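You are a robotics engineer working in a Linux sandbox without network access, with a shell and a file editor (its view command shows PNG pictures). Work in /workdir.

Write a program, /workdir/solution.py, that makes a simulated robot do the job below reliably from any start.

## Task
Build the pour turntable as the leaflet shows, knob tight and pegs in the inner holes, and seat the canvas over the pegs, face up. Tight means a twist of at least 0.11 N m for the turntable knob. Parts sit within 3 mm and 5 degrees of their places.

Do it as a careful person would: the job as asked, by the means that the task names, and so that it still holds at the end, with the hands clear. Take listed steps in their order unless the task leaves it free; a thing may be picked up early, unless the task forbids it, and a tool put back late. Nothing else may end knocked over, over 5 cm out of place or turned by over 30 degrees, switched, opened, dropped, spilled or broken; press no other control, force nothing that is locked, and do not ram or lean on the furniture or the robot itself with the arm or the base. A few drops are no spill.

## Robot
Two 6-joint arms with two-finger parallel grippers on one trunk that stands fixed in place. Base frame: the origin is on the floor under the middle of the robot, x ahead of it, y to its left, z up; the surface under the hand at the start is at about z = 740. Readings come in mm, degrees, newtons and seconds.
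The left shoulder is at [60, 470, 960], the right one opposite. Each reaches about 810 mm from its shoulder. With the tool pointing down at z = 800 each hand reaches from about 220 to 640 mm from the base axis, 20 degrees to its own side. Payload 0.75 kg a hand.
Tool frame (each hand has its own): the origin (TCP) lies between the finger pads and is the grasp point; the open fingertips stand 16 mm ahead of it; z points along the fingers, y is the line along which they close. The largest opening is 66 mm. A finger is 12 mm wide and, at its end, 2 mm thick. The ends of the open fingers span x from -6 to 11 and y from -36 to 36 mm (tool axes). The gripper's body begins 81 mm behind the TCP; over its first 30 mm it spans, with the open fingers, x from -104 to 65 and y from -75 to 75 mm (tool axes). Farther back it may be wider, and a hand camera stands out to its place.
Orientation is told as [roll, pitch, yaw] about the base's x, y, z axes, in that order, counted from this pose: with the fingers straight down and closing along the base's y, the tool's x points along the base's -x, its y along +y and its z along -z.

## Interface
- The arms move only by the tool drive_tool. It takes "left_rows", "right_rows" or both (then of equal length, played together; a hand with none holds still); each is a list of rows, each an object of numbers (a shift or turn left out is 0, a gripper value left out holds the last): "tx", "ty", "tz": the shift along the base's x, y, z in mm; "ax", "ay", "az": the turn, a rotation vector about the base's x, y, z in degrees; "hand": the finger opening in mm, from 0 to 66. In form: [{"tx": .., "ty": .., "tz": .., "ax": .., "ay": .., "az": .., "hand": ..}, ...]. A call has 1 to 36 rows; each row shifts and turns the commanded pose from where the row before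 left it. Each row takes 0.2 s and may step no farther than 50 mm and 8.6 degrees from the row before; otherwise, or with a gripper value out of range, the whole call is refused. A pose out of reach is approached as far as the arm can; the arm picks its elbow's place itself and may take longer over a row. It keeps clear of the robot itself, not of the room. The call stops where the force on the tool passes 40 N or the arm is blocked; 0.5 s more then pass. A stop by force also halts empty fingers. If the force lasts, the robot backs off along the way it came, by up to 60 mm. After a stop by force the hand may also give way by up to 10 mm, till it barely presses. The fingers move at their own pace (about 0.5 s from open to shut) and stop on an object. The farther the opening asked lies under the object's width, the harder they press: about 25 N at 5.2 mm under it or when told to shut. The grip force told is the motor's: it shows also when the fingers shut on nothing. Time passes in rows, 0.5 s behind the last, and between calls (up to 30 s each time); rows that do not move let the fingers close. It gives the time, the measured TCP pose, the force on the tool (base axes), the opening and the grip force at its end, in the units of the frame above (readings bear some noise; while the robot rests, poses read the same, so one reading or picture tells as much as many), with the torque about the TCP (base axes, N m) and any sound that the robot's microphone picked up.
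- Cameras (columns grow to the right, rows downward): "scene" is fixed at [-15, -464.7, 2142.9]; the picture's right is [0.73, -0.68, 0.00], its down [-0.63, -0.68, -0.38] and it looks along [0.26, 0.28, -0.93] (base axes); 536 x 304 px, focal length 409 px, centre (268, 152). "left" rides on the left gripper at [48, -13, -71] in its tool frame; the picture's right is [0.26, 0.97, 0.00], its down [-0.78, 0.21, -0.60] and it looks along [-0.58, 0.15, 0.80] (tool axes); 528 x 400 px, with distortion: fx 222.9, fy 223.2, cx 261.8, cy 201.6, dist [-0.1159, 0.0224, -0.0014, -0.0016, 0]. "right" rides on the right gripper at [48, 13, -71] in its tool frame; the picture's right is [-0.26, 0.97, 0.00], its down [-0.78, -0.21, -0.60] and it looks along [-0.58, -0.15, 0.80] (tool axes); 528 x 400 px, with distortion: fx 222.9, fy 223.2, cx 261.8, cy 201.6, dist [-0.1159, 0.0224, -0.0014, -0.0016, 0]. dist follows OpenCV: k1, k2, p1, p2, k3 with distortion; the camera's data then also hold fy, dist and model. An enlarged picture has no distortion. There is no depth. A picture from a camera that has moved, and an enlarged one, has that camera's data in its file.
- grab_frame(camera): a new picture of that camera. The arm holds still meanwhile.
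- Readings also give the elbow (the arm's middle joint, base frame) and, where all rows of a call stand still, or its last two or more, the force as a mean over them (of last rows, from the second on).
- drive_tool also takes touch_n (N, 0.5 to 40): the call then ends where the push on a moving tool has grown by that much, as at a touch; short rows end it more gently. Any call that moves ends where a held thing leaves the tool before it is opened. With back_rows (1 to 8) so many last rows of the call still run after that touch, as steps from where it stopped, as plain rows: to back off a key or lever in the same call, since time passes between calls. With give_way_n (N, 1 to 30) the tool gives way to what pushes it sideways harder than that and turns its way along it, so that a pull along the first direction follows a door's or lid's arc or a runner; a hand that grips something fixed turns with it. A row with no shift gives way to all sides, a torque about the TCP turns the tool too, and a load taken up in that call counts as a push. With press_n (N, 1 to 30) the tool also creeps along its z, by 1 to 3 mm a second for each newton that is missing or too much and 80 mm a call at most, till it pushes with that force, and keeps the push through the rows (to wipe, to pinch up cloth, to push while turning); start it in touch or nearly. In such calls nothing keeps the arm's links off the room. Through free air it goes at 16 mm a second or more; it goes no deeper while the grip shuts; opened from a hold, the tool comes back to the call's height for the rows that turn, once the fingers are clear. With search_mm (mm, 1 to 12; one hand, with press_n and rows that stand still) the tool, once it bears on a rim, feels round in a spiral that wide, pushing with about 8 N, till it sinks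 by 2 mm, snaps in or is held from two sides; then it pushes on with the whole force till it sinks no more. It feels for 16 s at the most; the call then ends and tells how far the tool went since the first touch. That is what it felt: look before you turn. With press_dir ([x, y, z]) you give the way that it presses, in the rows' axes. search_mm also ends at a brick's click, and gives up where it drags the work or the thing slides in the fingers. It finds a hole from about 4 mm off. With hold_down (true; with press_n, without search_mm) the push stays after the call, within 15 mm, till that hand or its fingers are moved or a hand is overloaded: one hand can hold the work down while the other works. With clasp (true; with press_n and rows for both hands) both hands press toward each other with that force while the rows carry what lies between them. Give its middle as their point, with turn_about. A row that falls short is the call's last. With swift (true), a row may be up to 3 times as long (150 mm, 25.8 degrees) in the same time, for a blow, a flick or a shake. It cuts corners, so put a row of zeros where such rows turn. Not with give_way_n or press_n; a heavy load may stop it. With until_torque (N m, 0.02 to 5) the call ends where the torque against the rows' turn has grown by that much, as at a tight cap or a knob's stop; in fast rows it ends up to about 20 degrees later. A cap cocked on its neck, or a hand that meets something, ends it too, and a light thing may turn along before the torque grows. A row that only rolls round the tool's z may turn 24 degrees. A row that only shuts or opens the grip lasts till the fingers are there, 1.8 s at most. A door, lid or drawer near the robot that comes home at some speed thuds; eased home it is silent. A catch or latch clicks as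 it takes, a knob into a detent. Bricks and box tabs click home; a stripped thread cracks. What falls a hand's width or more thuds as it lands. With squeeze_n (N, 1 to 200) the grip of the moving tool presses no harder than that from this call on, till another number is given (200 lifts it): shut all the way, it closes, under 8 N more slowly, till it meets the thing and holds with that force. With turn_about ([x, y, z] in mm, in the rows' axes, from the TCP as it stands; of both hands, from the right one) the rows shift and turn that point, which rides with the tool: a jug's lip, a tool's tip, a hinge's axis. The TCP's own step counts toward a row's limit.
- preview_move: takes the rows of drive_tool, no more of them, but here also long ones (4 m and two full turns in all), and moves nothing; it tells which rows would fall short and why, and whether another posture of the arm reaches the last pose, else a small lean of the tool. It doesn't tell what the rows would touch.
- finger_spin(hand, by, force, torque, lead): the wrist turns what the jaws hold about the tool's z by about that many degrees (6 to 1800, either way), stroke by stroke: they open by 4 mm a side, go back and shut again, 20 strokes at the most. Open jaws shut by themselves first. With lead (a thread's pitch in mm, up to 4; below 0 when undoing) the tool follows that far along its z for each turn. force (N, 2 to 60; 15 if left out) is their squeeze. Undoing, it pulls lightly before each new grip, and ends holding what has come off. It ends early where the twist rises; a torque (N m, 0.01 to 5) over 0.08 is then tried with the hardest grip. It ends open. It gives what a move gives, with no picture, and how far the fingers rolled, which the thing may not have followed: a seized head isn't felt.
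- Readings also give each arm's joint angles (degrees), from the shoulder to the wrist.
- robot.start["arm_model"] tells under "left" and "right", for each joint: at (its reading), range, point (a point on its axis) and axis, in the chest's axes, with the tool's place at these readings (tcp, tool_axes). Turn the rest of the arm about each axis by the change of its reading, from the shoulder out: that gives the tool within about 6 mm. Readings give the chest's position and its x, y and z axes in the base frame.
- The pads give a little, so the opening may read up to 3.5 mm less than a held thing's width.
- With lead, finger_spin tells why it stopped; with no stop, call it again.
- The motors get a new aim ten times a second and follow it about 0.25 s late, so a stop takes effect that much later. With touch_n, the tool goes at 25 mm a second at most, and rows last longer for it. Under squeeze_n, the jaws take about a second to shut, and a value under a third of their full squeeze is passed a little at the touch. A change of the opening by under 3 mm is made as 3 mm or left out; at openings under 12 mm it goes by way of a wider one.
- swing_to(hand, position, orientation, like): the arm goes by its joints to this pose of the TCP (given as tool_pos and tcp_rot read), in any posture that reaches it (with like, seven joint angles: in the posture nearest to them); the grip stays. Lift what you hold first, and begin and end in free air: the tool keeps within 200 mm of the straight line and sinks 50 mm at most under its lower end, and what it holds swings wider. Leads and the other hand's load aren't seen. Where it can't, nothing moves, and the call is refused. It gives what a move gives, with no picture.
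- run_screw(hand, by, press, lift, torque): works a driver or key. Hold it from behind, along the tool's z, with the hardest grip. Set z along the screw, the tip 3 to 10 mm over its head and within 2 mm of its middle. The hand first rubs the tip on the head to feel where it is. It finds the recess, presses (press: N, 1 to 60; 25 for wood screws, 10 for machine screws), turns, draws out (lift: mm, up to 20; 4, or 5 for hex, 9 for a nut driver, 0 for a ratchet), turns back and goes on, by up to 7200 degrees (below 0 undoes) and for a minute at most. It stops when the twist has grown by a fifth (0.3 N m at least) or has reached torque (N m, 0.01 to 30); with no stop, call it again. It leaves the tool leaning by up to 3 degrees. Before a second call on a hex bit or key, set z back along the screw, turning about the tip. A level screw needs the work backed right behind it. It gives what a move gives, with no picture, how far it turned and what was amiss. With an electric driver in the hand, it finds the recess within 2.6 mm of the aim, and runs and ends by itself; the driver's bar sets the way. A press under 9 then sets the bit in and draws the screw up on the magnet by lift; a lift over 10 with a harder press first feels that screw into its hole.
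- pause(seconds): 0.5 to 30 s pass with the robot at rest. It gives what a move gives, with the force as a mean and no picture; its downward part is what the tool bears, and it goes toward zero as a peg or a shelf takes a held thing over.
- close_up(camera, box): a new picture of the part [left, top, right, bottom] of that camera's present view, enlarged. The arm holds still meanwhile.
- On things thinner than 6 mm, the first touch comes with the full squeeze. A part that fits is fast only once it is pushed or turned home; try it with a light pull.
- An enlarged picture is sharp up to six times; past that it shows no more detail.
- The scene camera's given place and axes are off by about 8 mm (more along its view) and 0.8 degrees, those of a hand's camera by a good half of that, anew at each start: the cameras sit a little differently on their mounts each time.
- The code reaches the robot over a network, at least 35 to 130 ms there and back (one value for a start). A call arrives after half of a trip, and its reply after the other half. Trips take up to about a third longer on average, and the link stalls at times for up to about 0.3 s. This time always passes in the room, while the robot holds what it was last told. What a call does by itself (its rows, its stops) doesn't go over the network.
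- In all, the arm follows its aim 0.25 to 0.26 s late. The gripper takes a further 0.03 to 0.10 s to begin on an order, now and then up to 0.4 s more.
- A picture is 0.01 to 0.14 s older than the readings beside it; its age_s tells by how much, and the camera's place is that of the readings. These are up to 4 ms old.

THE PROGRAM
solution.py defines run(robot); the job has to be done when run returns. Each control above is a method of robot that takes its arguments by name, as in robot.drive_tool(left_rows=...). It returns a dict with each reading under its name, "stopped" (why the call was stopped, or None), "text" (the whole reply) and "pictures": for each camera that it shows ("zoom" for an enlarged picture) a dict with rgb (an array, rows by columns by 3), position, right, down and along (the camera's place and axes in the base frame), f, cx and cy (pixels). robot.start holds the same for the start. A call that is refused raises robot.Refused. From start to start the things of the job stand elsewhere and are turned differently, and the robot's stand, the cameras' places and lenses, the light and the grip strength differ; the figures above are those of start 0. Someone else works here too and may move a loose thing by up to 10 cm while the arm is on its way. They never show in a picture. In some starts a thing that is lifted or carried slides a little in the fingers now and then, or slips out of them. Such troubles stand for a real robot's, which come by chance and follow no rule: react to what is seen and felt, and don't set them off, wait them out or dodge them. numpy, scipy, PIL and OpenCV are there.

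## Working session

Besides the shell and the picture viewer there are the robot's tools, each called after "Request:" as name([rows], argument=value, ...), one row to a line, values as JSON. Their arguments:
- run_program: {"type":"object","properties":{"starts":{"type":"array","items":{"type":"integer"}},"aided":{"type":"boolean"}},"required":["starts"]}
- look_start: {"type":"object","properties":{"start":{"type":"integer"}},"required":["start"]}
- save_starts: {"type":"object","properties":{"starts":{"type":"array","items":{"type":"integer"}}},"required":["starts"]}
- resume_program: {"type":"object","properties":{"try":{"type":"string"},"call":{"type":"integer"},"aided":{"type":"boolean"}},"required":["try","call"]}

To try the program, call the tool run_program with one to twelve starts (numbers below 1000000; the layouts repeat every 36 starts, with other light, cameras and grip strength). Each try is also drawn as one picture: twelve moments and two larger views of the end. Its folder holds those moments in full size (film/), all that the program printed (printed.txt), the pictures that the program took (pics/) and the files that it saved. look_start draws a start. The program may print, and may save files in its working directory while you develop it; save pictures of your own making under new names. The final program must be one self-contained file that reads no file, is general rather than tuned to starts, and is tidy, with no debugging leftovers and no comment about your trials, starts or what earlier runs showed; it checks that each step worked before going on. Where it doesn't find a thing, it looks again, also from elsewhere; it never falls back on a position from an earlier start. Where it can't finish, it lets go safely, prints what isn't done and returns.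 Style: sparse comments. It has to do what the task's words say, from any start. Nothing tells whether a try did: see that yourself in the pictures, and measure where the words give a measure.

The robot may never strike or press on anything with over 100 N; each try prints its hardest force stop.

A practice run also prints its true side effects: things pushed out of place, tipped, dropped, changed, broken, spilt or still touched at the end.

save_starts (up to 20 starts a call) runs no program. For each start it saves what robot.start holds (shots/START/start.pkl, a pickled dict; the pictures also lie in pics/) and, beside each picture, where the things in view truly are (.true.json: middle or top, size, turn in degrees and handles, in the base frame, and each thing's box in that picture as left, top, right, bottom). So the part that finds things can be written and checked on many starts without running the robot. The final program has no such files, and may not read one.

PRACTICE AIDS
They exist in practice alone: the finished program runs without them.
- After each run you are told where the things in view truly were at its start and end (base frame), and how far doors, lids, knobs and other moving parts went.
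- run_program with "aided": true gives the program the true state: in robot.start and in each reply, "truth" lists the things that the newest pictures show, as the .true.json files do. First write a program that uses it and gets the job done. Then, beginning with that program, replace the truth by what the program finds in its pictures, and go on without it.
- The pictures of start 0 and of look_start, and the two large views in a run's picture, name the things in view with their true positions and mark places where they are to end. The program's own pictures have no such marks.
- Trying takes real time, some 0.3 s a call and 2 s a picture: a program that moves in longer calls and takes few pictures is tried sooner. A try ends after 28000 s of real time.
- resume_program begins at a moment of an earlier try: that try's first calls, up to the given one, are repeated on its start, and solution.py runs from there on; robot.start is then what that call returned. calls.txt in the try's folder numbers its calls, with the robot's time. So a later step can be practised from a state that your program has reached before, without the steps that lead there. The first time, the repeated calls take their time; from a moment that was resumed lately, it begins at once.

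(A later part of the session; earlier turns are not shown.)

```bash
cd /workdir && cat src/g_worker.py
```

```text
# ---------------------------------------------------------------- looking and moving about

Sight = collections.namedtuple('Sight', 'pose share q seen info')
LOOSE = ('hub', 'blue arm', 'silver arm', 'collar', 'knob', 'bearing', 'peg')


def facing(yaw, lean=0.0, cant=0.0):
    """A tool's axes: yaw about the upright, cant about the level line ahead, lean about the line of closing."""
    return turn((0, 0, yaw)) @ turn((cant, 0, 0)) @ turn((0, lean, 0)) @ DOWN


def is_lying(T):
    return tilt_of(T) > 60 * DEG


def top_toward(T):
    return np.arctan2(T[1, 2], T[0, 2])


def laid(thing, xy, yaw):
    """The pose of a thing on its side, its middle at xy and its top toward yaw."""
    _, radius, height = thing.shape.high
    return shift(*xy, TABLE + radius) @ spin(z=yaw) @ spin(y=np.pi / 2) @ spin(z=np.pi / 2) @ shift(z=-height / 2)


class Worker:
    def __init__(self, robot):
        self.robot = robot
        self.arms = self.left, self.right = Arm(robot, 'left'), Arm(robot, 'right')
        self.scene = SceneCamera(robot.start['pictures']['scene'])
        self.world = World([self.left, self.right, self.scene])
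        self.part = {kind: Thing(kind) for kind in SHAPES if kind != 'peg'}
        self.pegs = [Thing('peg') for _ in range(4)]
        self.world.things = list(self.part.values()) + self.pegs
        self.part['platform'].rest(shift(z=TABLE))
        self.margin = {arm: 55.0 for arm in self.arms}
        self.table_top, self.duds = None, []

    def room(self, arm, T, bodies, far, width=None, load=None):
        """The least distance from the hand and its load to the table and the bodies."""
        points, room = arm.cloud(width, load)
        P = apply(T, points)
        return min(clearances(bodies, P, room, far).min(), (P[:, 2] - room).min() - TABLE)

    def go(self, arm, T=None, q=None, width=None):
        """Move through free air, over whatever is in the way."""
        other = self.arms[arm is self.left]
        if q is None:
            q = arm.joints(T, 1)
        if q is not arm.park and not other.stays:
            self.go_park(other)
        start, margin, bodies = arm.want, self.margin[arm], self.world.bodies()
        wide = max(arm.width, width or 0)
        room = lambda q: self.room(arm, arm.tool(q), bodies, margin, wide, arm.load)
        ends = [(arm.tool(end)[:3, 3], room(end) - 4) for end in (start, q)]

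        def raised(q, z):
            T = arm.tool(q)
            return q if T[2, 3] > z - 10 else arm.joints(arm.within_reach(shift(z=z - T[2, 3]) @ T), np.sign(q[4]))

        best = (np.inf, None)
        for z in (0, 830, 870, 910, 960, 1030, 1100):
            stops = [start, raised(start, z), raised(q, z), q]
            if z and not all(np.abs(stop[4]) > 8 * DEG and np.abs(stop[[3, 5]]).max() < 171 * DEG for stop in stops):
                continue
            lack = 0.0
            for a, b in zip(stops, stops[1:]):
                for t in np.linspace(0, 1, int(np.abs(b - a) @ (500, 500, 300, 200, 200, 130) / 30) + 2)[1:]:
                    posture = a + (b - a) * t
                    p = arm.tool(posture)[:3, 3]
                    lack = max(lack, min(margin, *(c + 0.15 * norm(p - e) for e, c in ends)) - room(posture))
                    if lack > best[0]:
                        break
            best = min(best, (lack, [b for a, b in zip(stops, stops[1:]) if b is not a]), key=lambda way: way[0])
            if lack <= 0:
                break
        if best[0] > margin - 6:
            raise Trouble(f'the {arm.name} hand has no clear way')
        if not arm.glide(best[1], hand=width):
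            self.check_grip(arm)
            raise Trouble(f'the {arm.name} hand was stopped: {arm.stopped}')
        if arm.adrift and room(q) > 12:
            with contextlib.suppress(self.robot.Refused):
                arm.swing(q)

    def go_park(self, arm):
        if norm(arm.want - arm.park) > 0.01:
            self.unbend(arm, 1)
            self.go(arm, q=arm.park)

    def unbend(self, arm, bend):
        """Change the way the wrist is bent, high over the arm's own side."""
        if arm.bend != bend:
            high = np.array([-arm.side * 25, -25, 100, 0, 40, 0]) * DEG
            self.go(arm, q=high * (1, 1, 1, 1, arm.bend, 1))
            arm.swing(high * (1, 1, 1, 1, bend, 1))

    def check_grip(self, arm):
        if arm.held and (arm.width < arm.grip - 4 or 'left the tool' in str(arm.stopped)):
            thing, arm.held = arm.held, None
            thing.rest(self.resting(thing, thing.pose))
            raise Trouble(f'the {thing.kind} slipped out of the fingers')

    def hider(self, arm, q, thing):
        """A test of which points, in the camera's frame, lie behind the fingers or other things."""
        C, tool = arm.camera(q), arm.tool(q)
        others = [(tool, finger_shape(round(arm.width)), 1.5)]
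        for other in self.world.things:
            if other.known and other is not thing and other.kind != 'platform':
                T = tool @ other.local if other.holder is arm else other.pose
                way, to = unit(thing.pose[:3, 3] - C[:3, 3]), T[:3, 3] - C[:3, 3]
                if norm(np.cross(way, to)) < other.shape.radius + thing.shape.radius + 30:
                    others.append((T, other.shape, 0.7))
        others = [(inv(T) @ C, shape, grow) for T, shape, grow in others]
        return lambda P: np.any([shape.hides(M[:3, 3], apply(M, P), grow) for M, shape, grow in others], axis=0)

    def see(self, arm, thing, sigma, guesses=None, focus=None, enough=0.5):
        """Take a picture and fit the thing in it, near its supposed pose or one of the guesses."""
        guesses = guesses or [(thing.pose, sigma)]
        T, held = guesses[0][0], thing.holder is arm

        def cov_at(T, sigma):
            cov = turned_cov(T[:3, :3], sigma)
            if held:
                return turned_cov(thing.local[:3, :3], sigma)
            if thing.mark and thing.mark.views:
                cov += turned_cov(T[:3, :3], np.sqrt(np.diag(thing.mark.cov)[3:].max()) * np.array([0, 0, 0, 1, 1, 0]))
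            return cov + self.world.doubt(arm, arm.q, T)

        points = np.vstack([apply(T, thing.shape.P if focus is None else focus) for T, _ in guesses])
        picture, q = arm.snap(points, 2.5 * np.sqrt(np.diag(cov_at(*guesses[0]))[3:].max()) + 3)
        if picture is None:
            return None
        C, hidden, best = arm.camera(q), self.hider(arm, q, thing), None
        for T, sigma in guesses:
            expected = inv(arm.camera() if held else C) @ T
            fit = locate(picture, thing.shape, expected, cov_at(T, sigma), hidden)
            if fit and (best is None or fit.share > best.share):
                best = fit
            if best and best.share > 0.75:
                break
        if best is None or best.share < enough:
            return None
        ray = np.r_[0, 0, 0, inv(best.pose)[:3, 3]] * (0.002 + 0.2 / thing.shape.radius)
        noise = np.diag(spread(0.2, 0.2, 0.3, 0.3) ** 2) + np.outer(ray, ray)
        info = np.linalg.solve(np.eye(6) + best.info @ noise, best.info)
        return Sight((arm.camera() if held else C) @ best.pose, best.share, q, best.pose, info)

    def learn(self, arm, thing, sight, anew=False):
        """Add a view of a thing on the table to all others."""
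        doubt = np.diag(self.world.doubt(arm, sight.q, thing.pose) + thing.mark.cov)[3:].max()
        off = gap(thing.pose, sight.pose)
        if anew or norm(off[:3]) > 5 * DEG or norm(off[3:]) > 3 + 3 * np.sqrt(doubt) or thing.kind == 'peg':
            thing.rest(self.resting(thing, sight.pose), spread(0.2, 60, 60, 0.4))
        self.world.add_view(thing.mark, arm, sight.q, sight.seen, sight.info)
        self.world.adjust()
        thing.checked = True

    @staticmethod
    def resting(thing, T):
        """The pose made level and set down on what bears it."""
        if is_lying(T):
            return laid(thing, apply(T, (0, 0, thing.shape.high[2] / 2))[:2], top_toward(T))
        heights = {'peg': (0, 5), 'canvas': (CANVAS_REST,)}.get(thing.kind, (0,))
        return shift(*T[:2, 3], TABLE + min(heights, key=lambda z: abs(T[2, 3] - TABLE - z))) @ spin(z=yaw_of(T))

    def see_fingers(self, arm):
        """Fit the fingers' edges, which tells where the camera sits on the hand."""
        shape = finger_edges(arm.width)
        picture, q = arm.snap(apply(arm.pose, shape.P), 12)
        picture.smooth = np.minimum(picture.smooth, 9.0)
        T = arm.pose
        J = World.slopes(arm, arm.q, T)[:, -6:]
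        fit = locate(picture, shape, inv(arm.camera()) @ T, J @ np.diag(arm.sigma[-6:] ** 2) @ J.T,
                     lambda P: np.zeros(len(P), bool))
        if fit is None or fit.share < 0.55:
            return False
        noise = np.diag(spread(1, 1, 0.2, 0.4) ** 2)
        self.world.finger_views.append((arm, fit.pose, np.linalg.solve(np.eye(6) + fit.info @ noise, fit.info)))
        self.world.adjust()
        return True

    def shows(self, arm, q, thing, focus=None):
        """The share of a thing's edges that the camera would see from a posture."""
        into = inv(arm.camera(q)) @ thing.pose
        P = apply(into, thing.shape.seen_from(inv(into)[:3, 3])[0][::4] if focus is None else focus)
        return np.mean(~self.hider(arm, q, thing)(P) & (np.abs(P[:, :2]) < P[:, 2:] * (1.1, 0.85)).all(1))

    def viewpoints(self, arm, thing, distance, focus=None, slant=32):
        """Postures, with their costs, from which the camera sees the thing well."""
        bodies, found = self.world.bodies(), []
        for yaw, lean, off in itertools.product(range(0, 360, 30), (-30, -15, 0, 18), (28, 44, 60)):
            R, sight = facing(yaw * DEG, lean * DEG), np.array([-np.sin(off * DEG), 0.1 * arm.side, np.cos(off * DEG)])
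            T = pose(R, thing.middle - R @ (distance * unit(sight) + arm.mount[:3, 3]))
            q = arm.joints(T, 1)
            cost = arm.strain(q) + ((np.arccos(-(R @ unit(sight))[2]) / DEG - slant) / 16) ** 2
            if cost < 6 and self.room(arm, T, bodies, self.margin[arm] + 1, load=arm.load) >= self.margin[arm]:
                found.append((cost + 8 * (1 - self.shows(arm, q, thing, focus)), q))
        return found

    def go_view(self, arm, thing, distance, near=None, unlike=(), **aim):
        """Go to a viewpoint near a posture and away from those that are given. False if there is none."""
        near = arm.want if near is None else near
        if not arm.held and arm.width < OPEN - 3:
            arm.fingers(OPEN)
        for distance in (distance, distance * 1.3, distance * 1.7):
            views = [(cost + 0.8 * norm(q - near) + sum(6 * np.exp(-2 * norm(q - old)) for old in unlike), q)
                     for cost, q in self.viewpoints(arm, thing, distance, **aim)]
            if views:
                self.go(arm, q=min(views, key=lambda view: view[0])[1])
                return True
        return False

    def calibrate(self, arm, visits):
        """Look at things from several sides, and at the fingers, until the arm's errors are known."""
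        good, tried = 0, []
        for thing, distance in visits * 2:
            if good >= len(visits):
                break
            views = self.viewpoints(arm, thing, distance)
            if not views:
                continue
            apart = lambda q: min([norm((q - old) * (1, 1, 1, 2, 2, 1)) for old in tried] + [2.0])
            q = min(views, key=lambda view: view[0] - 2.5 * apart(view[1]))[1]
            self.go(arm, q=q, width=OPEN)
            tried.append(q)
            sight = self.see(arm, thing, spread(0.3, 3 if thing.kind == 'canvas' else 0.1, 2, 0.5))
            if sight:
                self.learn(arm, thing, sight)
                good += 1
            if sum(view[0] is arm for view in self.world.finger_views) < 2:
                arm.fingers((24, 44)[len(tried) % 2])
                self.see_fingers(arm)
            if not sight:
                thing.fix(None, None)
                self.search([thing])
        if good < 3 or not any(view[0] is arm for view in self.world.finger_views):
            raise Trouble(f'the {arm.name} hand camera could not be calibrated')
        self.margin[arm] = 20.0

    def scene_pictures(self):
        data = self.robot.start['pictures']['scene']
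        full = np.array(data['rgb'].shape[1::-1], float)
        C = apply(inv(self.scene.camera()), [(x, y, TABLE) for x in range(170, 801, 20) for y in range(-700, 581, 20)])
        uv = C[:, :2] / C[:, 2:] * data['f'] + (data['cx'], data['cy'])
        uv = uv[((uv > 0) & (uv < full)).all(1)]
        size = full * min(data['f'] / C[:, 2].mean() / 0.62, 1)
        low, high = uv.min(0), uv.max(0)
        for corner in itertools.product(*map(np.linspace, low, high - size, np.ceil((high - low) / size / 0.97).astype(int))):
            corner = np.clip(corner, 0, full - size)
            if ((uv > corner) & (uv < corner + size)).all(1).any():
                yield Picture(self.robot.close_up(camera='scene', box=np.r_[corner, corner + size].tolist())['pictures']['zoom'])

    def read_map(self, eye, q, pictures):
        """Place the loose things, and any that are missing, where the pictures show them."""
        camera = eye.camera(q)
        table = TableMap(pictures, camera)
        if eye is self.scene:
            self.table_top = table.seen

        def enter(thing, T):
            known = thing.mark is not None and norm(thing.middle[:2] - T[:2, 3]) < 9
            if not known or not thing.checked:
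                thing.rest(T)
                ray = unit(inv(T @ shift(z=LOOKS.get(thing.kind, (0,))[-1] / 2))[:3, :3] @ (T[:3, 3] - camera[:3, 3]))
                info = np.zeros((6, 6))
                info[3:, 3:] = (np.eye(3) - np.outer(ray, ray)) / (2.0 if thing.kind in LOOSE + ('base',) else 5.0) ** 2
                self.world.add_view(thing.mark, eye, q, inv(camera) @ T, info)

        leaflet = self.part['leaflet']
        if not leaflet.known and (T := table.leaflet()) is not None:
            enter(leaflet, T)
        if leaflet.known:
            table.blank(leaflet.shape, leaflet.pose, 8, False)
        if self.part['hub'].holder is self.part['base']:
            table.masks['teal'] += table.masks['orange']
        for kind in LOOKS:
            if kind == 'hub':
                for thing in self.world.things:
                    if thing.holder is not None and thing.known:
                        table.blank(thing.shape, thing.pose, 6)
            if kind == 'collar':
                table.blank_clutter()
            if kind != 'peg':
                thing = self.part[kind]
                if thing.holder is None and (T := table.take(kind)) is not None:
                    enter(thing, T)
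        pegs = [peg for peg in self.pegs if peg.holder is None]
        spots = [T for T in (table.take('peg') for _ in range(len(pegs) + len(self.duds))) if T is not None]
        spots = [T for T in spots if all(norm(T[:2, 3] - dud) > 12 for dud in self.duds)][:len(pegs)]
        distance = lambda peg, T: norm(peg.middle[:2] - T[:2, 3]) if peg.known else 25 if eye is not self.scene else 500
        while spots:
            peg, k = min(itertools.product(pegs, range(len(spots))), key=lambda pair: distance(pair[0], spots[pair[1]]))
            enter(peg, spots.pop(k))
            pegs.remove(peg)
        self.world.adjust()
        self.place_battens()

    def place_battens(self):
        canvas = self.part['canvas']
        if canvas.mark and not self.part['battens'].checked:
            self.part['battens'].rest(shift(*canvas.pose[:2, 3], TABLE))

    def survey(self):
        for arm in self.arms:
            self.go_park(arm)
        self.read_map(self.scene, None, list(self.scene_pictures()))

    def search(self, missing):
        """Look for things with the scene camera, then with the hands from several places."""
        self.survey()
        for arm, x, y in ((self.right, 330, -130), (self.left, 300, 170), (self.right, 330, -470), (self.left, 280, 450),
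                          (self.right, 520, -300), (self.left, 480, 230)):
            if all(thing.known for thing in missing):
                return
            if not arm.held:
                self.go(arm, pose(facing(np.arctan2(y - arm.shoulder[1], x - 60), 30 * DEG), (x, y, 1090)), width=OPEN)
                picture, q = arm.snap(np.array([(u, v, TABLE) for u in range(150, 800, 50) for v in range(-700, 600, 50)]), 0)
                self.read_map(arm, q, [picture])
        for thing in missing:
            if not thing.known:
                raise Trouble(f'the {thing.kind} is nowhere to be seen')

    def guesses(self, thing, wide):
        """Poses that a thing on the table may have, with their spreads."""
        T, xy, bar = thing.pose, thing.middle[:2], 'arm' in thing.kind
        yaw = 3 if bar or is_lying(T) or thing.kind in ('hub', 'canvas') else 0.1
        found = [(T, spread(0.5, yaw, wide, 0.6))]
        if thing.checked and wide < 5:
            return found
        if thing.kind == 'hub':
            return [(T @ spin(z=a * DEG), spread(0.5, 12, wide, 0.6)) for a in (0, 30, 60)]
        if thing.kind == 'peg':
            found = [(shift(*xy, TABLE + 2.5), spread(1, 0.1, wide, 2.5))]
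        elif is_lying(T):
            found.append((shift(*xy, TABLE) @ spin(z=yaw_of(T)), found[0][1]))
        if thing.kind in LOOSE:
            yaws = yaw_of(T) / DEG + np.array([90, 270]) if bar else np.arange(0, 360, 30)
            found += [(laid(thing, xy, a * DEG), spread(1, 3 if bar else 12, wide + 2, 0.6)) for a in yaws]
        return found

    def inspect(self, thing):
        """Make sure where a thing on the table is, and its near neighbours; look for it if it is not there."""
        tried = []
        for attempt in range(6):
            if not thing.known:
                self.search([thing])
            distance = {'base': 210, 'canvas': 260, 'hub': 190}.get(thing.kind, 200 if 'arm' in thing.kind else 160)
            arms = sorted(self.arms, key=lambda arm: norm(thing.middle - arm.shoulder) + 60 * arm.side)
            arm = next((arm for arm in arms if not arm.held and self.go_view(arm, thing, distance, unlike=tried)), None)
            if arm:
                tried.append(arm.want)
                sight = self.see(arm, thing, None, self.guesses(thing, 6))
                if sight:
                    self.learn(arm, thing, sight, anew=thing.checked)
                    for other in self.world.standing([thing]):
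                        if (other.kind in LOOSE and other.mark and not other.checked
                                and other.shape.solids and norm(apply(other.pose, other.shape.cloud) - thing.middle).min() < 75):
                            if sight := self.see(arm, other, None, self.guesses(other, 4)):
                                self.learn(arm, other, sight)
                    return
            if thing.checked or attempt % 2:
                if thing.kind == 'peg' and not thing.checked and attempt > 1:
                    self.duds.append(thing.middle[:2])
                thing.fix(None, None)
                thing.checked = False
        raise Trouble(f'the {thing.kind} could not be made out')
```

```bash
cd /workdir && cat src/f_arm.py src/e_world.py
```

```text
# ---------------------------------------------------------------- an arm

DOWN = np.diag([-1.0, 1.0, -1.0])
OPEN = 66
# How far the shoulder's command has to lead, per N m, when it sinks and when it rises.
LAG = (-0.05 * DEG, -0.33 * DEG)


class Arm:
    """Poses given to and told by an arm are true ones; q are its joint angles as they read."""

    # Joint offsets, sag per N m, and the camera's turn and shift on its mount.
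    sigma = np.r_[np.full(6, 1.5 * DEG), np.array([0.001, 0.12, 0.4, 0.7, 0.7, 0.3]) * DEG, [0.5 * DEG] * 3, 4, 4, 7]

    def __init__(self, robot, name):
        self.robot, self.name, self.side = robot, name, 1 if name == 'left' else -1
        s = self.side
        self.shoulder = np.array([60.0, 470 * s, 960])
        self.mount = axes_pose((0.256 * s, 0.967, 0), (-0.776, 0.2055 * s, -0.597), (-0.5765, 0.1528 * s, 0.8028),
                               (48, -12.7 * s, -70.8))
        self.lens = robot.start['pictures'][name]
        self.errors, self.drag = np.zeros(18), 2.0
        self.held, self.grip, self.opening = None, 0.0, OPEN
        self.rising = self.stays = self.adrift = False
        self.note(robot.start)
        self.restart(self.q)
        self.park = inverse(self.shoulder, pose(turn((0, 0, -s * 88 * DEG)) @ DOWN, (68, s * 230, 1020)))

    def note(self, reply):
        get = lambda key: reply[f'{self.name}_{key}']
        told = pose(Rotation.from_euler('xyz', get('tcp_rot'), degrees=True).as_matrix() @ DOWN, get('tool_pos'))
        self.bend = 1 if get('joint angles')[5] > 0 else -1
        self.q = inverse(self.shoulder, told, self.bend)
        self.width, self.stopped = get('width'), reply['stopped']
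        self.force, self.torque = np.array(get('ft_force')), np.array(get('ft_torque'))
        if 'commanded pose is now the measured' in reply['text']:
            self.restart(self.q)
            self.adrift = True  # only a swing tells the commanded pose exactly again
        return reply

    def restart(self, q):
        """Take q as the commanded posture."""
        self.aim, self.want, self.bias, self.farthest = forward(self.shoulder, q)[0], q, np.zeros(6), q[1]

    def error_at(self, q):
        return self.errors[:6] + self.errors[6:12] * weight_torques(*forward(self.shoulder, q))

    def tool(self, q):
        return forward(self.shoulder, q + self.error_at(q))[0]

    @property
    def pose(self):
        return self.tool(self.q)

    def camera(self, q=None):
        return self.tool(self.q if q is None else q) @ self.mount @ step(self.errors[12:])

    def twists(self, q):
        T, axes, places = forward(self.shoulder, q + self.error_at(q))
        joints = np.c_[axes, np.cross(places, axes)]
        return np.vstack([joints, joints * weight_torques(T, axes, places)[:, None], frame_twists(self.camera(q))])

    def joints(self, T, bend=None):
        q = inverse(self.shoulder, T, bend or self.bend)
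        return q - self.error_at(q)

    def strain(self, q):
        """How awkward a posture is; infinite if the arm cannot take it."""
        if (q < LOW).any() or (q > HIGH).any() or abs(q[4]) < 12 * DEG:
            return np.inf
        a = q / DEG
        return (max(52 - a[2], 0) / 14) ** 2 + (max(30 - abs(a[4]), 0) / 12) ** 2 + (a[3] / 130) ** 2 + (a[5] / 170) ** 4

    def within_reach(self, T):
        """The pose, drawn toward the shoulder if the elbow would be too straight."""
        w = T[:3, 3] - HAND * T[:3, 2] - self.shoulder
        reach = np.sqrt(max(586.0 ** 2 - w[2] ** 2, 1))
        return shift(*(-unit(w[:2]) * max(norm(w[:2]) - reach, 0))) @ T

    def cloud(self, width=None, held=None):
        """Points of the hand and of what it holds (a shape and its pose in the hand), and the room they need."""
        points, room = hand_points(self.side, round(self.width if width is None else width))
        if held is None:
            return points, room
        extra = apply(held[1], held[0].cloud)
        return np.vstack([points, extra]), np.r_[room, np.zeros(len(extra))]

    @property
    def load(self):
        return self.held and (self.held.shape, self.held.local)

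    def play(self, path, hand=None, level=False, **options):
        """Run through joint angles, one set a row; the shoulder's command leads by its friction. False if stopped."""
        rows, aim = [], self.aim
        for q in path:
            if not level and (q[1] - self.farthest) * (1 if self.rising else -1) > 0.15 * DEG:
                self.rising = not self.rising
            self.farthest = q[1] if level else (min if self.rising else max)(self.farthest, q[1])
            command = q + self.bias
            command[1] += LAG[self.rising] * weight_torques(*forward(self.shoulder, q))[1]
            T = forward(self.shoulder, command)[0]
            rest = lambda: np.r_[T[:3, 3] - aim[:3, 3], rotvec(T[:3, :3] @ aim[:3, :3].T) / DEG]
            for n in range(int(max(norm(rest()[:3]) / 49, norm(rest()[3:]) / 8.3)) + 1, 0, -1):
                move = np.round(rest() / n, 1)  # the robot takes rows in tenths
                aim = pose(turn(move[3:] * DEG) @ aim[:3, :3], aim[:3, 3] + move[:3])
                row = dict(zip(('tx', 'ty', 'tz', 'ax', 'ay', 'az'), move.tolist()))
                rows.append((row if hand is None else dict(row, hand=float(hand)), aim, q))
        for i in range(0, len(rows), 36):
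            _, self.aim, self.want = rows[i:i + 36][-1]
            self.note(self.robot.drive_tool(**{self.name + '_rows': [row[0] for row in rows[i:i + 36]]}, **options))
            if self.stopped:
                return False
        return True

    def glide(self, stops, speed=36.0, **options):
        """Move through postures on straight lines in joint space."""
        path, q = [], self.want
        for goal in stops:
            poses = [forward(self.shoulder, q + (goal - q) * t)[0] for t in (0, 0.5, 1)]
            length = sum(max(norm(g[3:]) / speed, norm(g[:3]) / (speed * 0.22 * DEG)) for g in map(gap, poses, poses[1:]))
            t = np.linspace(0, 1, int(1.4 * length) + 3)[1:]
            path += [q + (goal - q) * s for s in t * t * (3 - 2 * t)]
            q = goal
        self.bias = np.zeros(6)
        return self.play(path + path[-1:], **options)

    def straight(self, T, pace=8.0, **options):
        """Move the tool on a straight line, that many mm a row."""
        A = self.tool(self.want)
        g = gap(A, T)
        n = int(max(norm(g[3:]) / pace, norm(g[:3]) / (pace * 0.4 * DEG))) + 2
        return self.play([self.joints(P) for P in between(A, T, n)[1:]], **options)

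    def roll(self, to, pace=8.2, **options):
        """Turn the last joint alone, that many degrees a row."""
        goal = np.r_[self.want[:5], to]
        n = int(abs(to - self.want[5]) / (pace * DEG)) + 1
        return self.play(list(np.linspace(self.want, goal, n + 1)[1:]), level=True, **options)

    def miss(self, T, point):
        """The turn and the shift that would bring a point of the tool to where it is at pose T."""
        now = self.pose
        return np.r_[rotvec(T[:3, :3] @ now[:3, :3].T), apply(T, point) - apply(now, point)]

    def creep(self, T, point, way=-UP, push=4.0, guided=0.0, pace=2.5):
        """Bring a point of the tool along a way to where it is at pose T, in short steps that make up for its drift.

        Over the last guided mm there is no steering. Gives the distance that is left if something pushes back.
        """
        left = (apply(T, point) - apply(self.tool(self.want), point)) @ way
        e, felt = self.miss(T, point), []
        self.rising = bool(self.joints(T)[1] < self.joints(shift(*(-5 * way)) @ T)[1])
        while (ahead := e[3:] @ way) > 0.6 and left > -15:
            if felt and ahead > guided:
                self.bias = self.bias + max(0.8 - 0.1 * len(felt), 0.35) * self.steer(e - np.r_[0, 0, 0, ahead * way], point, way)
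            left -= np.clip(ahead, 1, pace)
            moved = self.play([self.joints(shift(*(-left * way)) @ T)], level=True)
            e = self.miss(T, point)
            felt.append(-self.force @ way)
            if len(felt) > 4 and ahead > guided:
                self.drag = np.median(felt[:-2])
            if not moved or felt[-1] > (self.drag + push if len(felt) > 4 or ahead < guided else 20):
                break
        return e[3:] @ way

    def settle(self, T, point):
        """Steer a point of the tool sideways to where it is at pose T."""
        for _ in range(5):
            e = self.miss(T, point) * (1, 1, 1, 1, 1, 0)
            if norm(e[3:]) < 0.8:
                break
            self.bias = self.bias + 0.7 * self.steer(e, point, -UP)
            self.play([self.want], level=True)

    def press(self, point, force):
        self.creep(shift(z=-25) @ self.tool(self.want), point, push=force, guided=100, pace=1.5)

    def ease(self):
        """Take back a downward push."""
        for _ in range(4):
            if self.force[2] > self.drag + 3:
                self.play([self.joints(shift(z=(self.force[2] - self.drag) / 3) @ self.tool(self.want))], level=True)

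    def rub(self, point, sizes):
        """Rub a point that presses down on a rim to and fro in a star. True as soon as it has sunk."""
        home, start = self.want, apply(self.pose, point)
        bearing = np.arctan2(*(start - self.shoulder)[1::-1])
        for k, sign in itertools.product(range(len(sizes)), (1, -1)):
            ease = np.clip((self.force[2] - self.drag - 4) / 3, -0.8, 2)
            home = self.joints(shift(z=ease) @ self.tool(home))
            goal = home + self.steer(np.r_[0, 0, 0, sign * sizes[k] * turn((0, 0, bearing + k * 111 * DEG))[:, 0]], point, 0 * UP)
            self.play(list(np.linspace(self.want, goal, int(2 * sizes[k]) + 1)[1:]), level=True)
            if apply(self.pose, point)[2] < start[2] - 1.3:
                return True
        return False

    def steer(self, e, point, way):
        """A change of the joints that takes out an error, mostly with the waist and wrist, which have the least friction."""
        now, axes, places = forward(self.shoulder, self.q + self.error_at(self.q))
        lever = 60 if self.held and self.held.kind == 'canvas' else 16
        weight = np.diag([5.0 * lever] * 3 + [5.0] * 3)
        weight[3:, 3:] -= 4.2 * np.outer(way, way)
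        free = np.array([1, 0.3, 0.4, 0.5, 1, 1]) * DEG
        J = weight @ np.c_[axes, np.cross(axes, apply(now, point) - places)].T * free
        return free * np.linalg.solve(J.T @ J + np.eye(6), J.T @ weight @ e)

    def fingers(self, width, **options):
        self.note(self.robot.drive_tool(**{self.name + '_rows': [{'hand': float(width)}]}, **options))
        return self.width

    def swing(self, q):
        """Let the robot itself go to a posture, which may have the wrist bent the other way."""
        T = forward(self.shoulder, q)[0]
        like = np.insert(q * (-self.side, 1, 1, -self.side, 1, -self.side) / DEG, 2, 0)
        self.note(self.robot.swing_to(hand=self.name, position=T[:3, 3].tolist(), like=like.tolist(),
                                      orientation=Rotation.from_matrix(T[:3, :3] @ DOWN).as_euler('xyz', True).tolist()))
        if not self.stopped:
            self.restart(q)
            self.adrift = False

    def snap(self, points, margin):
        """An enlarged picture of the points, or None if they are out of view, and the joint angles at that time."""
        lens, C = self.lens, apply(inv(self.camera()), points)
        x = C[:, :2] / np.maximum(C[:, 2:], 1)
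        size = np.array(lens['rgb'].shape[1::-1], float)
        r2 = np.minimum((x * x).sum(1, keepdims=True), 3)
        uv = x * (1 + lens['dist'][0] * r2 + lens['dist'][1] * r2 ** 2) * lens['f'] + (lens['cx'], lens['cy'])
        uv = uv[((uv > 0) & (uv < size)).all(1)]
        if len(uv) < 3:
            return None, self.q
        margin = margin * lens['f'] / np.median(C[:, 2]) + 4
        box = size * np.clip(((np.ptp(uv, axis=0) + 2 * margin) / size).max(), 0.17, 1)
        corner = np.clip((uv.min(0) + uv.max(0) - box) / 2, 0, size - box)
        picture = Picture(self.robot.close_up(camera=self.name, box=np.r_[corner, corner + box].tolist())['pictures']['zoom'])
        return picture, inverse(self.shoulder, picture.told @ inv(self.mount), self.bend)


# ---------------------------------------------------------------- what is known of the room

def spread(tilt, yaw, across, height):
    """Standard deviations about and along the room's axes, from degrees and mm."""
    return np.array([tilt * DEG, tilt * DEG, yaw * DEG, across, across, height])


def turned_cov(R, sigma):
    """Covariance, in the axes R, of standard deviations that are given in the outer axes."""
    A = np.kron(np.eye(2), R.T)
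    return A @ np.diag(np.square(sigma)) @ A.T


class Mark:
    """A thing's pose on the table for as long as it stays put, with every view of it."""

    def __init__(self, T, sigma):
        self.pose, self.first, self.cov = T, T, turned_cov(T[:3, :3], sigma)
        self.prior = np.linalg.inv(self.cov)
        self.views = []


class Thing:
    def __init__(self, kind):
        self.kind, self.shape = kind, SHAPES[kind]
        self.mark = self.holder = self.local = None
        self.checked = self.doubtful = False

    @property
    def known(self):
        return self.holder.known if isinstance(self.holder, Thing) else bool(self.mark or self.holder)

    @property
    def pose(self):
        return self.mark.pose if self.holder is None else self.holder.pose @ self.local

    @property
    def middle(self):
        return apply(self.pose, (0, 0, min(self.shape.high[2] / 2, 35)))

    def rest(self, T, sigma=spread(0.2, 60, 60, 0.4)):
        self.mark, self.holder, self.checked = Mark(T, sigma), None, False

    def fix(self, holder, local):
        self.mark, self.holder, self.local = None, holder, local


class SceneCamera:
    name, sigma = 'scene', np.array([0.8 * DEG] * 3 + [8, 8, 14])

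    def __init__(self, data):
        self.told = axes_pose(data['right'], data['down'], data['along'], data['position'])
        self.errors = np.zeros(6)

    def camera(self, q=None):
        return self.told @ step(self.errors)

    def twists(self, q):
        return frame_twists(self.camera())


def frame_twists(T):
    """The turn, and the shift at the room's origin, for each of a frame's six ways to move."""
    R = T[:3, :3].T
    return np.block([[R, np.cross(T[:3, 3], R)], [0 * R, R]])


class World:
    """The things' poses, and the errors of the arms and cameras, fitted to all views together."""

    def __init__(self, eyes):
        self.eyes, self.things, self.marks, self.finger_views = eyes, [], [], []
        ends = np.cumsum([len(eye.sigma) for eye in eyes])
        self.columns = {eye: np.arange(end - len(eye.sigma), end) for eye, end in zip(eyes, ends)}
        self.sigma = np.concatenate([eye.sigma for eye in eyes])
        self.cov = np.diag(self.sigma ** 2)

    @staticmethod
    def slopes(eye, q, T):
        """How a pose T, as the eye sees it, changes with the eye's errors."""
        twists, R = eye.twists(q), T[:3, :3]
        return -np.c_[twists[:, :3] @ R, (np.cross(twists[:, :3], T[:3, 3]) + twists[:, 3:]) @ R].T

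    def doubt(self, eye, q, T):
        J, k = self.slopes(eye, q, T), self.columns[eye]
        return J @ self.cov[np.ix_(k, k)] @ J.T

    def add_view(self, mark, eye, q, seen, info):
        if mark not in self.marks:
            self.marks.append(mark)
        mark.views.append((eye, q, seen, info))

    def adjust(self, rounds=3):
        n = len(self.sigma)
        for _ in range(rounds):
            H, g = np.zeros((n + 6 * len(self.marks),) * 2), np.zeros(n + 6 * len(self.marks))

            def add(k, J, miss, info):
                info = info / (1 + miss @ info @ miss / 25)
                H[np.ix_(k, k)] += J.T @ info @ J
                g[k] += J.T @ info @ miss

            H[:n, :n] = np.diag(self.sigma ** -2)
            g[:n] = np.concatenate([eye.errors for eye in self.eyes]) / self.sigma ** 2
            for arm, seen, info in self.finger_views:
                T = arm.pose
                add(self.columns[arm][-6:], self.slopes(arm, arm.q, T)[:, -6:], gap(seen, inv(arm.camera()) @ T), info)
            for i, mark in enumerate(self.marks):
                k = n + 6 * i + np.arange(6)
                H[np.ix_(k, k)] += mark.prior
                g[k] += mark.prior @ gap(mark.first, mark.pose)
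                for eye, q, seen, info in mark.views:
                    add(np.r_[self.columns[eye], k], np.c_[self.slopes(eye, q, mark.pose), np.eye(6)],
                        gap(seen, inv(eye.camera(q)) @ mark.pose), info)
            cov = np.linalg.inv(H)
            x = -cov @ g
            for eye in self.eyes:
                eye.errors = eye.errors + x[self.columns[eye]]
            for i, mark in enumerate(self.marks):
                k = slice(n + 6 * i, n + 6 * i + 6)
                mark.pose, mark.cov = mark.pose @ step(x[k]), cov[k, k]
        self.cov = cov[:n, :n]

    def standing(self, skip=()):
        return [thing for thing in self.things if thing.known and thing not in skip and not isinstance(thing.holder, Arm)]

    def bodies(self, skip=()):
        """What stands in the room, ready for clearances()."""
        return [(inv(thing.pose), thing.pose[:3, 3], thing.shape) for thing in self.standing(skip)]


def clearances(bodies, points, room, far):
    """The distance from the points to each body that is nearer than far."""
    found = [far]
    low, high = points.min(0), points.max(0)
    for into, origin, shape in bodies:
        if norm(origin - np.clip(origin, low, high)) < shape.radius + far + 5:
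            P = apply(into, points)
            near = ((P > shape.low - far - 5) & (P < shape.high + far + 5)).all(1)
            if near.any():
                found.append(min((solid.distance(P[near]) - room[near]).min() for solid in shape.solids))
    return np.minimum(found, far)
```

```bash
cd /workdir && ls runs/032_start0 | head -30; tail -40 runs/032_start0/log.txt | cut -c1-220; cat dev/off.py; cat dev/hooks.py
```

```text
calls.txt
creeps.pkl
film
film.png
joints.pkl
log.txt
ov
pics
printed.txt
solution.py
state_0000.bin
state_0047.bin
state_0067.bin
state_0136.bin
state_0202.bin
state_0209.bin
 159  see r base share 0.96 n 108 d 261 off 0.9 err [ 9.  -4.6  0.7] tilt 0.3/0
 161  see r hub share 0.86 n 182 d 102 off 0.0 err [ 8.7 -4.9 -0.5] yaw -1.3 tilt 0.4/0 moved [-0.1 -0.1  0.9  0.   0.  -0. ]
 196  creep -> 3.3 n 35 entry: lat 0.1 0.3 0.7 ang 0.3 F0 1.6 after: maxlat 0.9 maxFxy 2.8 maxF 2.7 end F 1.3 5.6 10.9
 202  see r hub share 0.91 n 211 d 176 off 1.4 err [ 8.3 -4.7  0.1] yaw -1.7 tilt 0.2/0
 202 attempt ('blue arm',) t=274 real=270
 202  inspect blue arm
 204   see r blue arm share 0.92 n 292 d 196 off 4.0 err [ 3.8 -5.5  0.4] yaw -0.4 tilt 0.2/0
 204   learn blue arm [ 377.8 -486.3  740.1] err [ 3.8 -5.3  0.1] yaw -0.4 tilt 0.0/0
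 204  plan blue arm right cost 3.2 lean 0 open 38 q [ -6.  21. 128.  -2.  32. -91.] -> [ 439. -129.  807.] q [45. 36. 82. -2. 63. 35.]
 206  see r blue arm share 0.13 n 194 d 142 off 18.9 FAILED
 206  TROUBLE the blue arm is no longer where it was
 206  inspect blue arm
 208   see r blue arm share 0.65 n 249 d 180 off 34.6 err [21.7 18.2  3.6] yaw -0.8 tilt 93.8/0
 208   learn blue arm [ 349.5 -492.8  750. ] err [21.6 18.   4. ] yaw -0.9 tilt 90.2/0
 208  plan blue arm none
 208  plan blue arm none
 208  move_aside blue arm
 208   plan blue arm none
 208   TROUBLE the blue arm cannot be reached
 208  plan blue arm none
 208  plan blue arm none
 208  move_aside blue arm
 208   plan blue arm none
 208   TROUBLE the blue arm cannot be reached
 208  plan blue arm none
 208  plan blue arm none
 208  move_aside blue arm
 208   plan blue arm none
 208   TROUBLE the blue arm cannot be reached
 208  plan blue arm none
 208  plan blue arm none
 208  move_aside blue arm
 208   plan blue arm none
 208   TROUBLE the blue arm cannot be reached
 208  plan blue arm none
 208  plan blue arm none
 208  move_aside blue arm
 208   plan blue arm none
 208   TROUBLE the blue arm cannot be reached
 209 END t=319 real=354 in calls 249
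import sys, pickle, types, time
sys.path.insert(0, '/workdir/dev')
import glob
exec(''.join(open(f).read() for f in sorted(glob.glob('/workdir/src/*.py'))) + open('/workdir/dev/hooks.py').read())
_S['f'] = sys.stdout
import layout
class Dummy:
    start = {}
    class Refused(Exception): pass
def state(path): return _load(Dummy(), open(path, 'rb').read())
def fresh(s):
    """A job with the true layout of start s."""
    r = Dummy(); r.start = pickle.load(open(f'/workdir/shots/{s}/start.pkl', 'rb')); r.start.setdefault('stopped', None); r.start.setdefault('text', '')
    return Job(r)


# ================================================================ dev hooks
import pickle as _pk, time as _time, traceback as _tb, os as _os
np.set_printoptions(precision=1, suppress=True, linewidth=200)
_NM = {'base': 'turntable base', 'bearing': 'thrust bearing', 'hub': 'turntable hub', 'blue arm': 'blue turntable arm', 'silver arm': 'silver turntable arm',
       'collar': 'brass collar', 'peg': 'canvas peg', 'canvas': 'class canvas', 'knob': 'turntable knob'}
_H = {'base': 50, 'bearing': 6, 'hub': 16.5, 'blue arm': 6, 'silver arm': 6, 'collar': 6, 'peg': 22, 'canvas': 8.5, 'knob': 7}
_S = dict(n=0, truth=[], f=None, depth=0, pic=None, k=0, clock=0, fits=[], t0=_time.time(), job=None, last=None)
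def _log(*a):
    _S['f'].write(f"{_S['n']:4d} " + ' ' * _S['depth'] + ' '.join(str(x) for x in a) + '\n'); _S['f'].flush()
def _err(kind, T):
    c = [t for t in _S['truth'] if t['name'] == _NM.get(kind)]
    if not c: return ''
    m = apply(T, (0, 0, _H[kind])); t = min(c, key=lambda t: norm(m - t['centre']))
    per = 180 if 'arm' in kind else 90 if kind in ('hub', 'canvas') else 0
    return f"err {m - t['centre']}" + (f" yaw {wrap(yaw_of(T) / DEG - t['yaw'], per):.1f}" if per else '') + f" tilt {tilt_of(T) / DEG:.1f}/{t['tilt']}"
class _Robot:
    def __init__(s, r): s._r = r; s.start = r.start; s.Refused = r.Refused; _S['truth'] = r.start.get('truth', [])
    def __getattr__(s, name):
        f = getattr(s._r, name)
        def call(**k):
            t0 = _time.time()
            try: r = f(**k); _S['in'] = _S.get('in', 0) + _time.time() - t0
            except s._r.Refused as e: _log('REFUSED', name, e); raise
            _S['n'] += 1; _S['clock'] = r.get('clock', _S['clock']); _S['last'] = r
            if r.get('truth'): _S['truth'] = r['truth']
            if r.get('stopped'): _log('STOPPED', r['stopped'])
            extra = [l for l in r['text'].split('\n') if any(w in l.lower() for w in ('sound', 'heard', 'thud', 'click', 'short', 'left the', 'slip'))]
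            if extra or name == 'finger_spin': _log('TEXT', extra if name != 'finger_spin' else [l for l in r['text'].split('\n') if not l.startswith(('left_', 'right_', 'chest', 'truth'))][:6])
            return r
        return call
def _wrap(cls, name, after=None, before=None):
    f = getattr(cls, name)
    def g(s, *a, **k):
        if before: _log(name, before(s, *a, **k)); _S['depth'] += 1
        try: r = f(s, *a, **k)
        except Trouble as e:
            if not getattr(e, 'seen', 0): _log('TROUBLE', e); e.seen = 1
            raise
        finally: _S['depth'] -= bool(before)
        if after:
            t = after(s, r, *a, **k)
            if t: _log(name, t)
        return r
    setattr(cls, name, g)
_locate = locate
def locate(picture, shape, expected, cov, hidden):
    fit = _locate(picture, shape, expected, cov, hidden); _S['fits'].append((picture, shape, expected, cov, hidden, fit)); return fit
def _overlay(kind):
    fits, _S['fits'] = _S['fits'], []
    if not fits: return 'no picture'
    picture, shape, expected, cov, hidden, fit = max(fits, key=lambda f: f[5].share if f[5] else -1)
    im = cv2.resize(picture.rgb[..., ::-1], None, fx=1.5, fy=1.5, interpolation=cv2.INTER_CUBIC); keep = None
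    for T, col in ((expected, (0, 0, 255)),) + (((fit.pose, (0, 255, 0)),) if fit else ()):
        P = apply(T, shape.seen_from(inv(T)[:3, 3])[0]); hid = hidden(P); uv = (picture.project(P[~hid]) + .5) * 1.5 - .5
        for u, v in uv[::1 if col[1] else 3]: cv2.circle(im, (int(np.clip(u, -99, 9999) * 16), int(np.clip(v, -99, 9999) * 16)), 12, col, -1, cv2.LINE_AA, 4)
    _os.makedirs('ov', exist_ok=True); nm = f"ov/{_S['n']:04d}_{kind.replace(' ', '')}"
    cv2.imwrite(nm + '.jpg', im)
    T = fit.pose if fit else expected; P = shape.edges_from(inv(T)[:3, 3])[0]
    _pk.dump(dict(rgb=picture.rgb, f=picture.f, centre=picture.centre, expected=expected, cov=cov, pose=fit and fit.pose, share=fit and fit.share, kind=kind,
                  hiders=getattr(hidden, 'others', None)), open(nm + '.pkl', 'wb'))
    return f"share {fit.share:.2f} n {fit.count} d {norm(fit.pose[:3, 3]):.0f} off {norm(gap(expected, fit.pose)[3:]):.1f}" if fit else 'no fit'
_hider = Worker.hider
def _hider2(s, arm, q, thing):
    h = _hider(s, arm, q, thing); o = h.__closure__[0].cell_contents
    names = {id(v): k for k, v in SHAPES.items()}
    h.others = [(M, names.get(id(sh), round(arm.width)), g) for M, sh, g in o]; return h
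Worker.hider = _hider2
_wrap(Worker, 'see', lambda s, r, arm, thing, *a, **k: f"{arm.name[0]} {thing.kind} {_overlay(thing.kind)} " + (_err(thing.kind, r.pose) if r else 'FAILED') +
      (f" moved {gap(thing.local, inv(arm.pose) @ r.pose) * (57.3, 57.3, 57.3, 1, 1, 1)}" if r and thing.holder is arm else ''))
_wrap(Worker, 'see_fingers', lambda s, r, arm: f"{_overlay('fingers')} cam {arm.errors[12:] * (57.3, 57.3, 57.3, 1, 1, 1)}")
_wrap(Worker, 'learn', lambda s, r, arm, thing, *a, **k: f"{thing.kind} {thing.pose[:3, 3]} {_err(thing.kind, thing.pose)}")
_wrap(Worker, 'calibrate', lambda s, r, arm, *a: f"{arm.name} dq {arm.errors[:6] / DEG} sag {(arm.errors[6:12] / DEG).round(2).tolist()}", lambda s, arm, *a: arm.name)
_wrap(Worker, 'read_map', lambda s, r, *a: ' '.join(f"{t.kind[:4]}{t.middle[:2].round().astype(int).tolist() if t.known else '?'}" for t in s.world.things if t.kind not in ('platform', 'battens') and t.holder is None))
_wrap(Worker, 'inspect', None, lambda s, t: t.kind)
_lean = lambda T: np.degrees(np.arccos(-T[2, 2]))
_wrap(Handler, 'plan', lambda s, r, thing, *a, **k: f"{thing.kind} " + (f"{r.arm.name} cost {r.cost:.1f} lean {_lean(r.tool):.0f} open {r.opening} q {(r.arm.joints(r.tool, 1) / DEG).round()} -> {r.goal[:3, 3].round()} q {(r.arm.joints(r.goal @ inv(thing.pose) @ r.tool, 1) / DEG).round()}" if r else 'none'))
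_wrap(Handler, 'take', lambda s, r, thing, hold: f"width {hold.arm.width}")
_wrap(Handler, 'move_aside', None, lambda s, t, *a: t.kind)
_note = Arm.note
def _note2(s, reply):
    aim = getattr(s, 'aim', None); r = _note(s, reply)
    if aim is not None: _S.setdefault('joints', []).append((_S['n'], s.side, inverse(s.shoulder, aim, s.bend), s.q, s.want, s.force, _S['clock'], s.held and s.held.kind))
    return r
Arm.note = _note2
_creep = Arm.creep
def _creep2(s, T, point, way=-UP, **k):
    t = []; play = s.play
    def play2(*a, **kk):
        r = play(*a, **kk); e = s.miss(T, point); ah = e[3:] @ way
        t.append((ah, norm(e[3:] - ah * way), -s.force @ way, norm(s.force - (s.force @ way) * way), norm(e[:3]) / DEG)); return r
    s.play = play2
    try: r = _creep(s, T, point, way, **k)
    finally: del s.play
    if t:
        t = np.array(t); g = k.get('guided', 0); i = max(np.searchsorted(-t[:, 0], -g) - 1, 0); f = lambda v: ' '.join(f'{x:.1f}' for x in v)
        _log(f"creep -> {r:.1f} n {len(t)} entry: lat {f(t[max(i - 2, 0):i + 1, 1])} ang {t[i, 4]:.1f} F0 {np.median(t[:i + 1, 2]):.1f} after: maxlat {t[i:, 1].max():.1f} maxFxy {t[i:, 3].max():.1f} maxF {t[i:-2, 2].max(initial=0):.1f} end F {f(t[-3:, 2])}")
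        _S.setdefault('creeps', []).append((_S['n'], t))
    return r
Arm.creep = _creep2
_rub = Arm.rub
def _rub2(s, point, *a, **k):
    t = []; play = s.play; p0 = apply(s.pose, point)
    def play2(*a, **kk):
        r = play(*a, **kk); d = apply(s.pose, point) - p0; t.append(f'({d[0]:.1f},{d[1]:.1f},{d[2]:.1f}|{s.force[2]:.0f})'); return r
    s.play = play2
    try: r = _rub(s, point, *a, **k)
    finally: del s.play
    _log('rub', r, ' '.join(t)); return r
Arm.rub = _rub2
_wrap(Job, 'attempt', None, lambda s, step, *a, **k: f"{getattr(step, '__name__', None) or step.args} t={_S['clock']:.0f} real={_time.time() - _S['t0']:.0f}")
_wrap(Job, 'set_peg', None, lambda s, peg: _save(s) or '')
_wrap(Job, 'measure_seat', lambda s, r: f"{r[:3, 3]} {yaw_of(r) / DEG:.1f} {tr('blue arm', 'peg')}")
_is_seated = is_seated
def is_seated(T, goal, within):
    r = _is_seated(T, goal, within); _log('seated', r, gap(goal, T) * (57.3, 57.3, 57.3, 1, 1, 1), tr('canvas', 'base')); return r
_wrap(Arm, 'swing', lambda s, r, q: s.name)
_wrap(Job, 'base_spot', lambda s, r: f"{s.part['base'].pose[:2, 3]} -> {r[0]} {[t.kind for t in r[1]]}")
_wrap(Job, 'twist', lambda s, r, arm: f"{r} q6 {arm.q[5] / DEG:.0f} Tz {arm.torque[2]} F {arm.force} {tr('knob', 'base')}")
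_wrap(Job, 'turn_table', None, lambda s, a: a / DEG)
_init = Job.__init__
def _init2(s, robot): _init(s, robot); _S['job'] = s
Job.__init__ = _init2
import io as _io, base64 as _b64, zlib as _zl
def _save(job):
    class P(_pk.Pickler):
        def persistent_id(s, o):
            if o is job.robot: return 'robot'
            if isinstance(o, type) and globals().get(o.__name__) is o: return 'g:' + o.__name__
            if isinstance(o, Shape): return 's:' + next(k for k, v in SHAPES.items() if v is o)
    slim = lambda p: dict(p, rgb=np.zeros(p['rgb'].shape, np.uint8))
    for arm in job.arms: arm.lens = slim(arm.lens)
    f = _io.BytesIO(); P(f).dump((job, {k: slim(p) for k, p in job.robot.start['pictures'].items()}, _S['n']))
    open(f"state_{_S['n']:04d}.bin", 'wb').write(_zl.compress(f.getvalue()))
def _load(robot, data):
    class U(_pk.Unpickler):
        def persistent_load(s, i): return robot if i == 'robot' else globals()[i[2:]] if i[0] == 'g' else SHAPES[i[2:]]
    job, pictures, _S['n'] = U(_io.BytesIO(_zl.decompress(data))).load()
    robot.start = dict(robot.start, pictures=pictures); _S['job'] = job
    for a in job.arms: a.__dict__.setdefault('adrift', True)
    for t in job.world.things: t.__dict__.setdefault('doubtful', False)
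    return job
def resumed(robot):
    start = robot.start
    off = lambda job: sum(norm(forward(a.shoulder, a.q)[0][:3, 3] - start[a.name + '_tool_pos']) for a in job.arms)
    job = _load(robot, _b64.b64decode(min(_STATES, key=lambda s: off(_load(robot, _b64.b64decode(s))))))
    _log('resumed', off(job)); return job
_attempt = Job.attempt
def _attempt2(s, *a, **k): _save(s); return _attempt(s, *a, **k)
Job.attempt = _attempt2
def shot(arm, name, P=None, margin=25):
    pic, _ = arm.snap(apply(arm.pose, [(0, 0, 10), (10, 20, 16), (-10, -20, 16)]) if P is None else P, margin)
    if pic: cv2.imwrite(f"x_{_S['n']:04d}_{name}.jpg", pic.rgb[..., ::-1])
def tr(*names): return [(t['centre'], t['yaw'], t['tilt']) for name in names for t in _S['truth'] if t['name'] == _NM[name]]
_run = run
def run(robot):
    _S.update(n=0, depth=0, t0=_time.time(), f=open('log.txt', 'w'))
    try: globals().get('experiment', _run)(_Robot(robot))
    except Exception as e: _log('CRASH', repr(e), [(f.name, f.lineno) for f in _tb.extract_tb(e.__traceback__) if f.name != 'g']); print(repr(e)[:200])
    if _S['job']: _save(_S['job'])
    _pk.dump(_S.pop('joints', 0), open('joints.pkl', 'wb')); _pk.dump(_S.pop('creeps', 0), open('creeps.pkl', 'wb'))
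    _log('END', f"t={_S['clock']:.0f} real={_time.time() - _S['t0']:.0f} in calls {_S['in']:.0f}")
```

```bash
cd /workdir && dev/S 032 160 | sed -n '/032_start4/,$p' | head -60; grep PROUD runs/032_start*/log.txt
```

```text
== 032_start4  561 END t=719 real=757 in calls 684
 166  rub True (0.2,-0.4,-5.9|1)
 440  TROUBLE the fingers did not get hold of the knob
 443  turn_table 29.999999999999996
 486  see r knob share 0.47 n 92 d 103 off 3.3 FAILED
 560  TROUBLE there is no room to put the knob down
runs/032_start16/log.txt: 589   PROUD 0.6 [ 0.1 -1.3  0.7] 1.3
runs/032_start16/log.txt: 651   PROUD 0.3 [-0.5 -0.3  0.9] 0.8
runs/032_start16/log.txt: 719   PROUD 0.2 [0.8 1.5 1.2] 1.1
runs/032_start16/log.txt: 805   PROUD 0.6 [-0.3  1.6  2. ] 2.1
runs/032_start2/log.txt: 552   PROUD 2.3 [1.  0.2 3.6] 1.1
runs/032_start2/log.txt: 598   PROUD -0.6 [-0.7  0.3  0.5] 0.6
runs/032_start2/log.txt: 725   PROUD 0.4 [ 1.3 -0.8  0.9] 1.2
runs/032_start2/log.txt: 785   PROUD 0.1 [ 0.9 -0.2  1. ] 0.5
runs/032_start22/log.txt: 564   PROUD 1.8 [-0.5 -0.1  2.6] 1.9
runs/032_start22/log.txt: 631   PROUD 1.2 [ 0.1 -0.3  1.6] 3.4
runs/032_start22/log.txt: 687   PROUD -0.0 [0.8 0.3 1.2] 2.2
```

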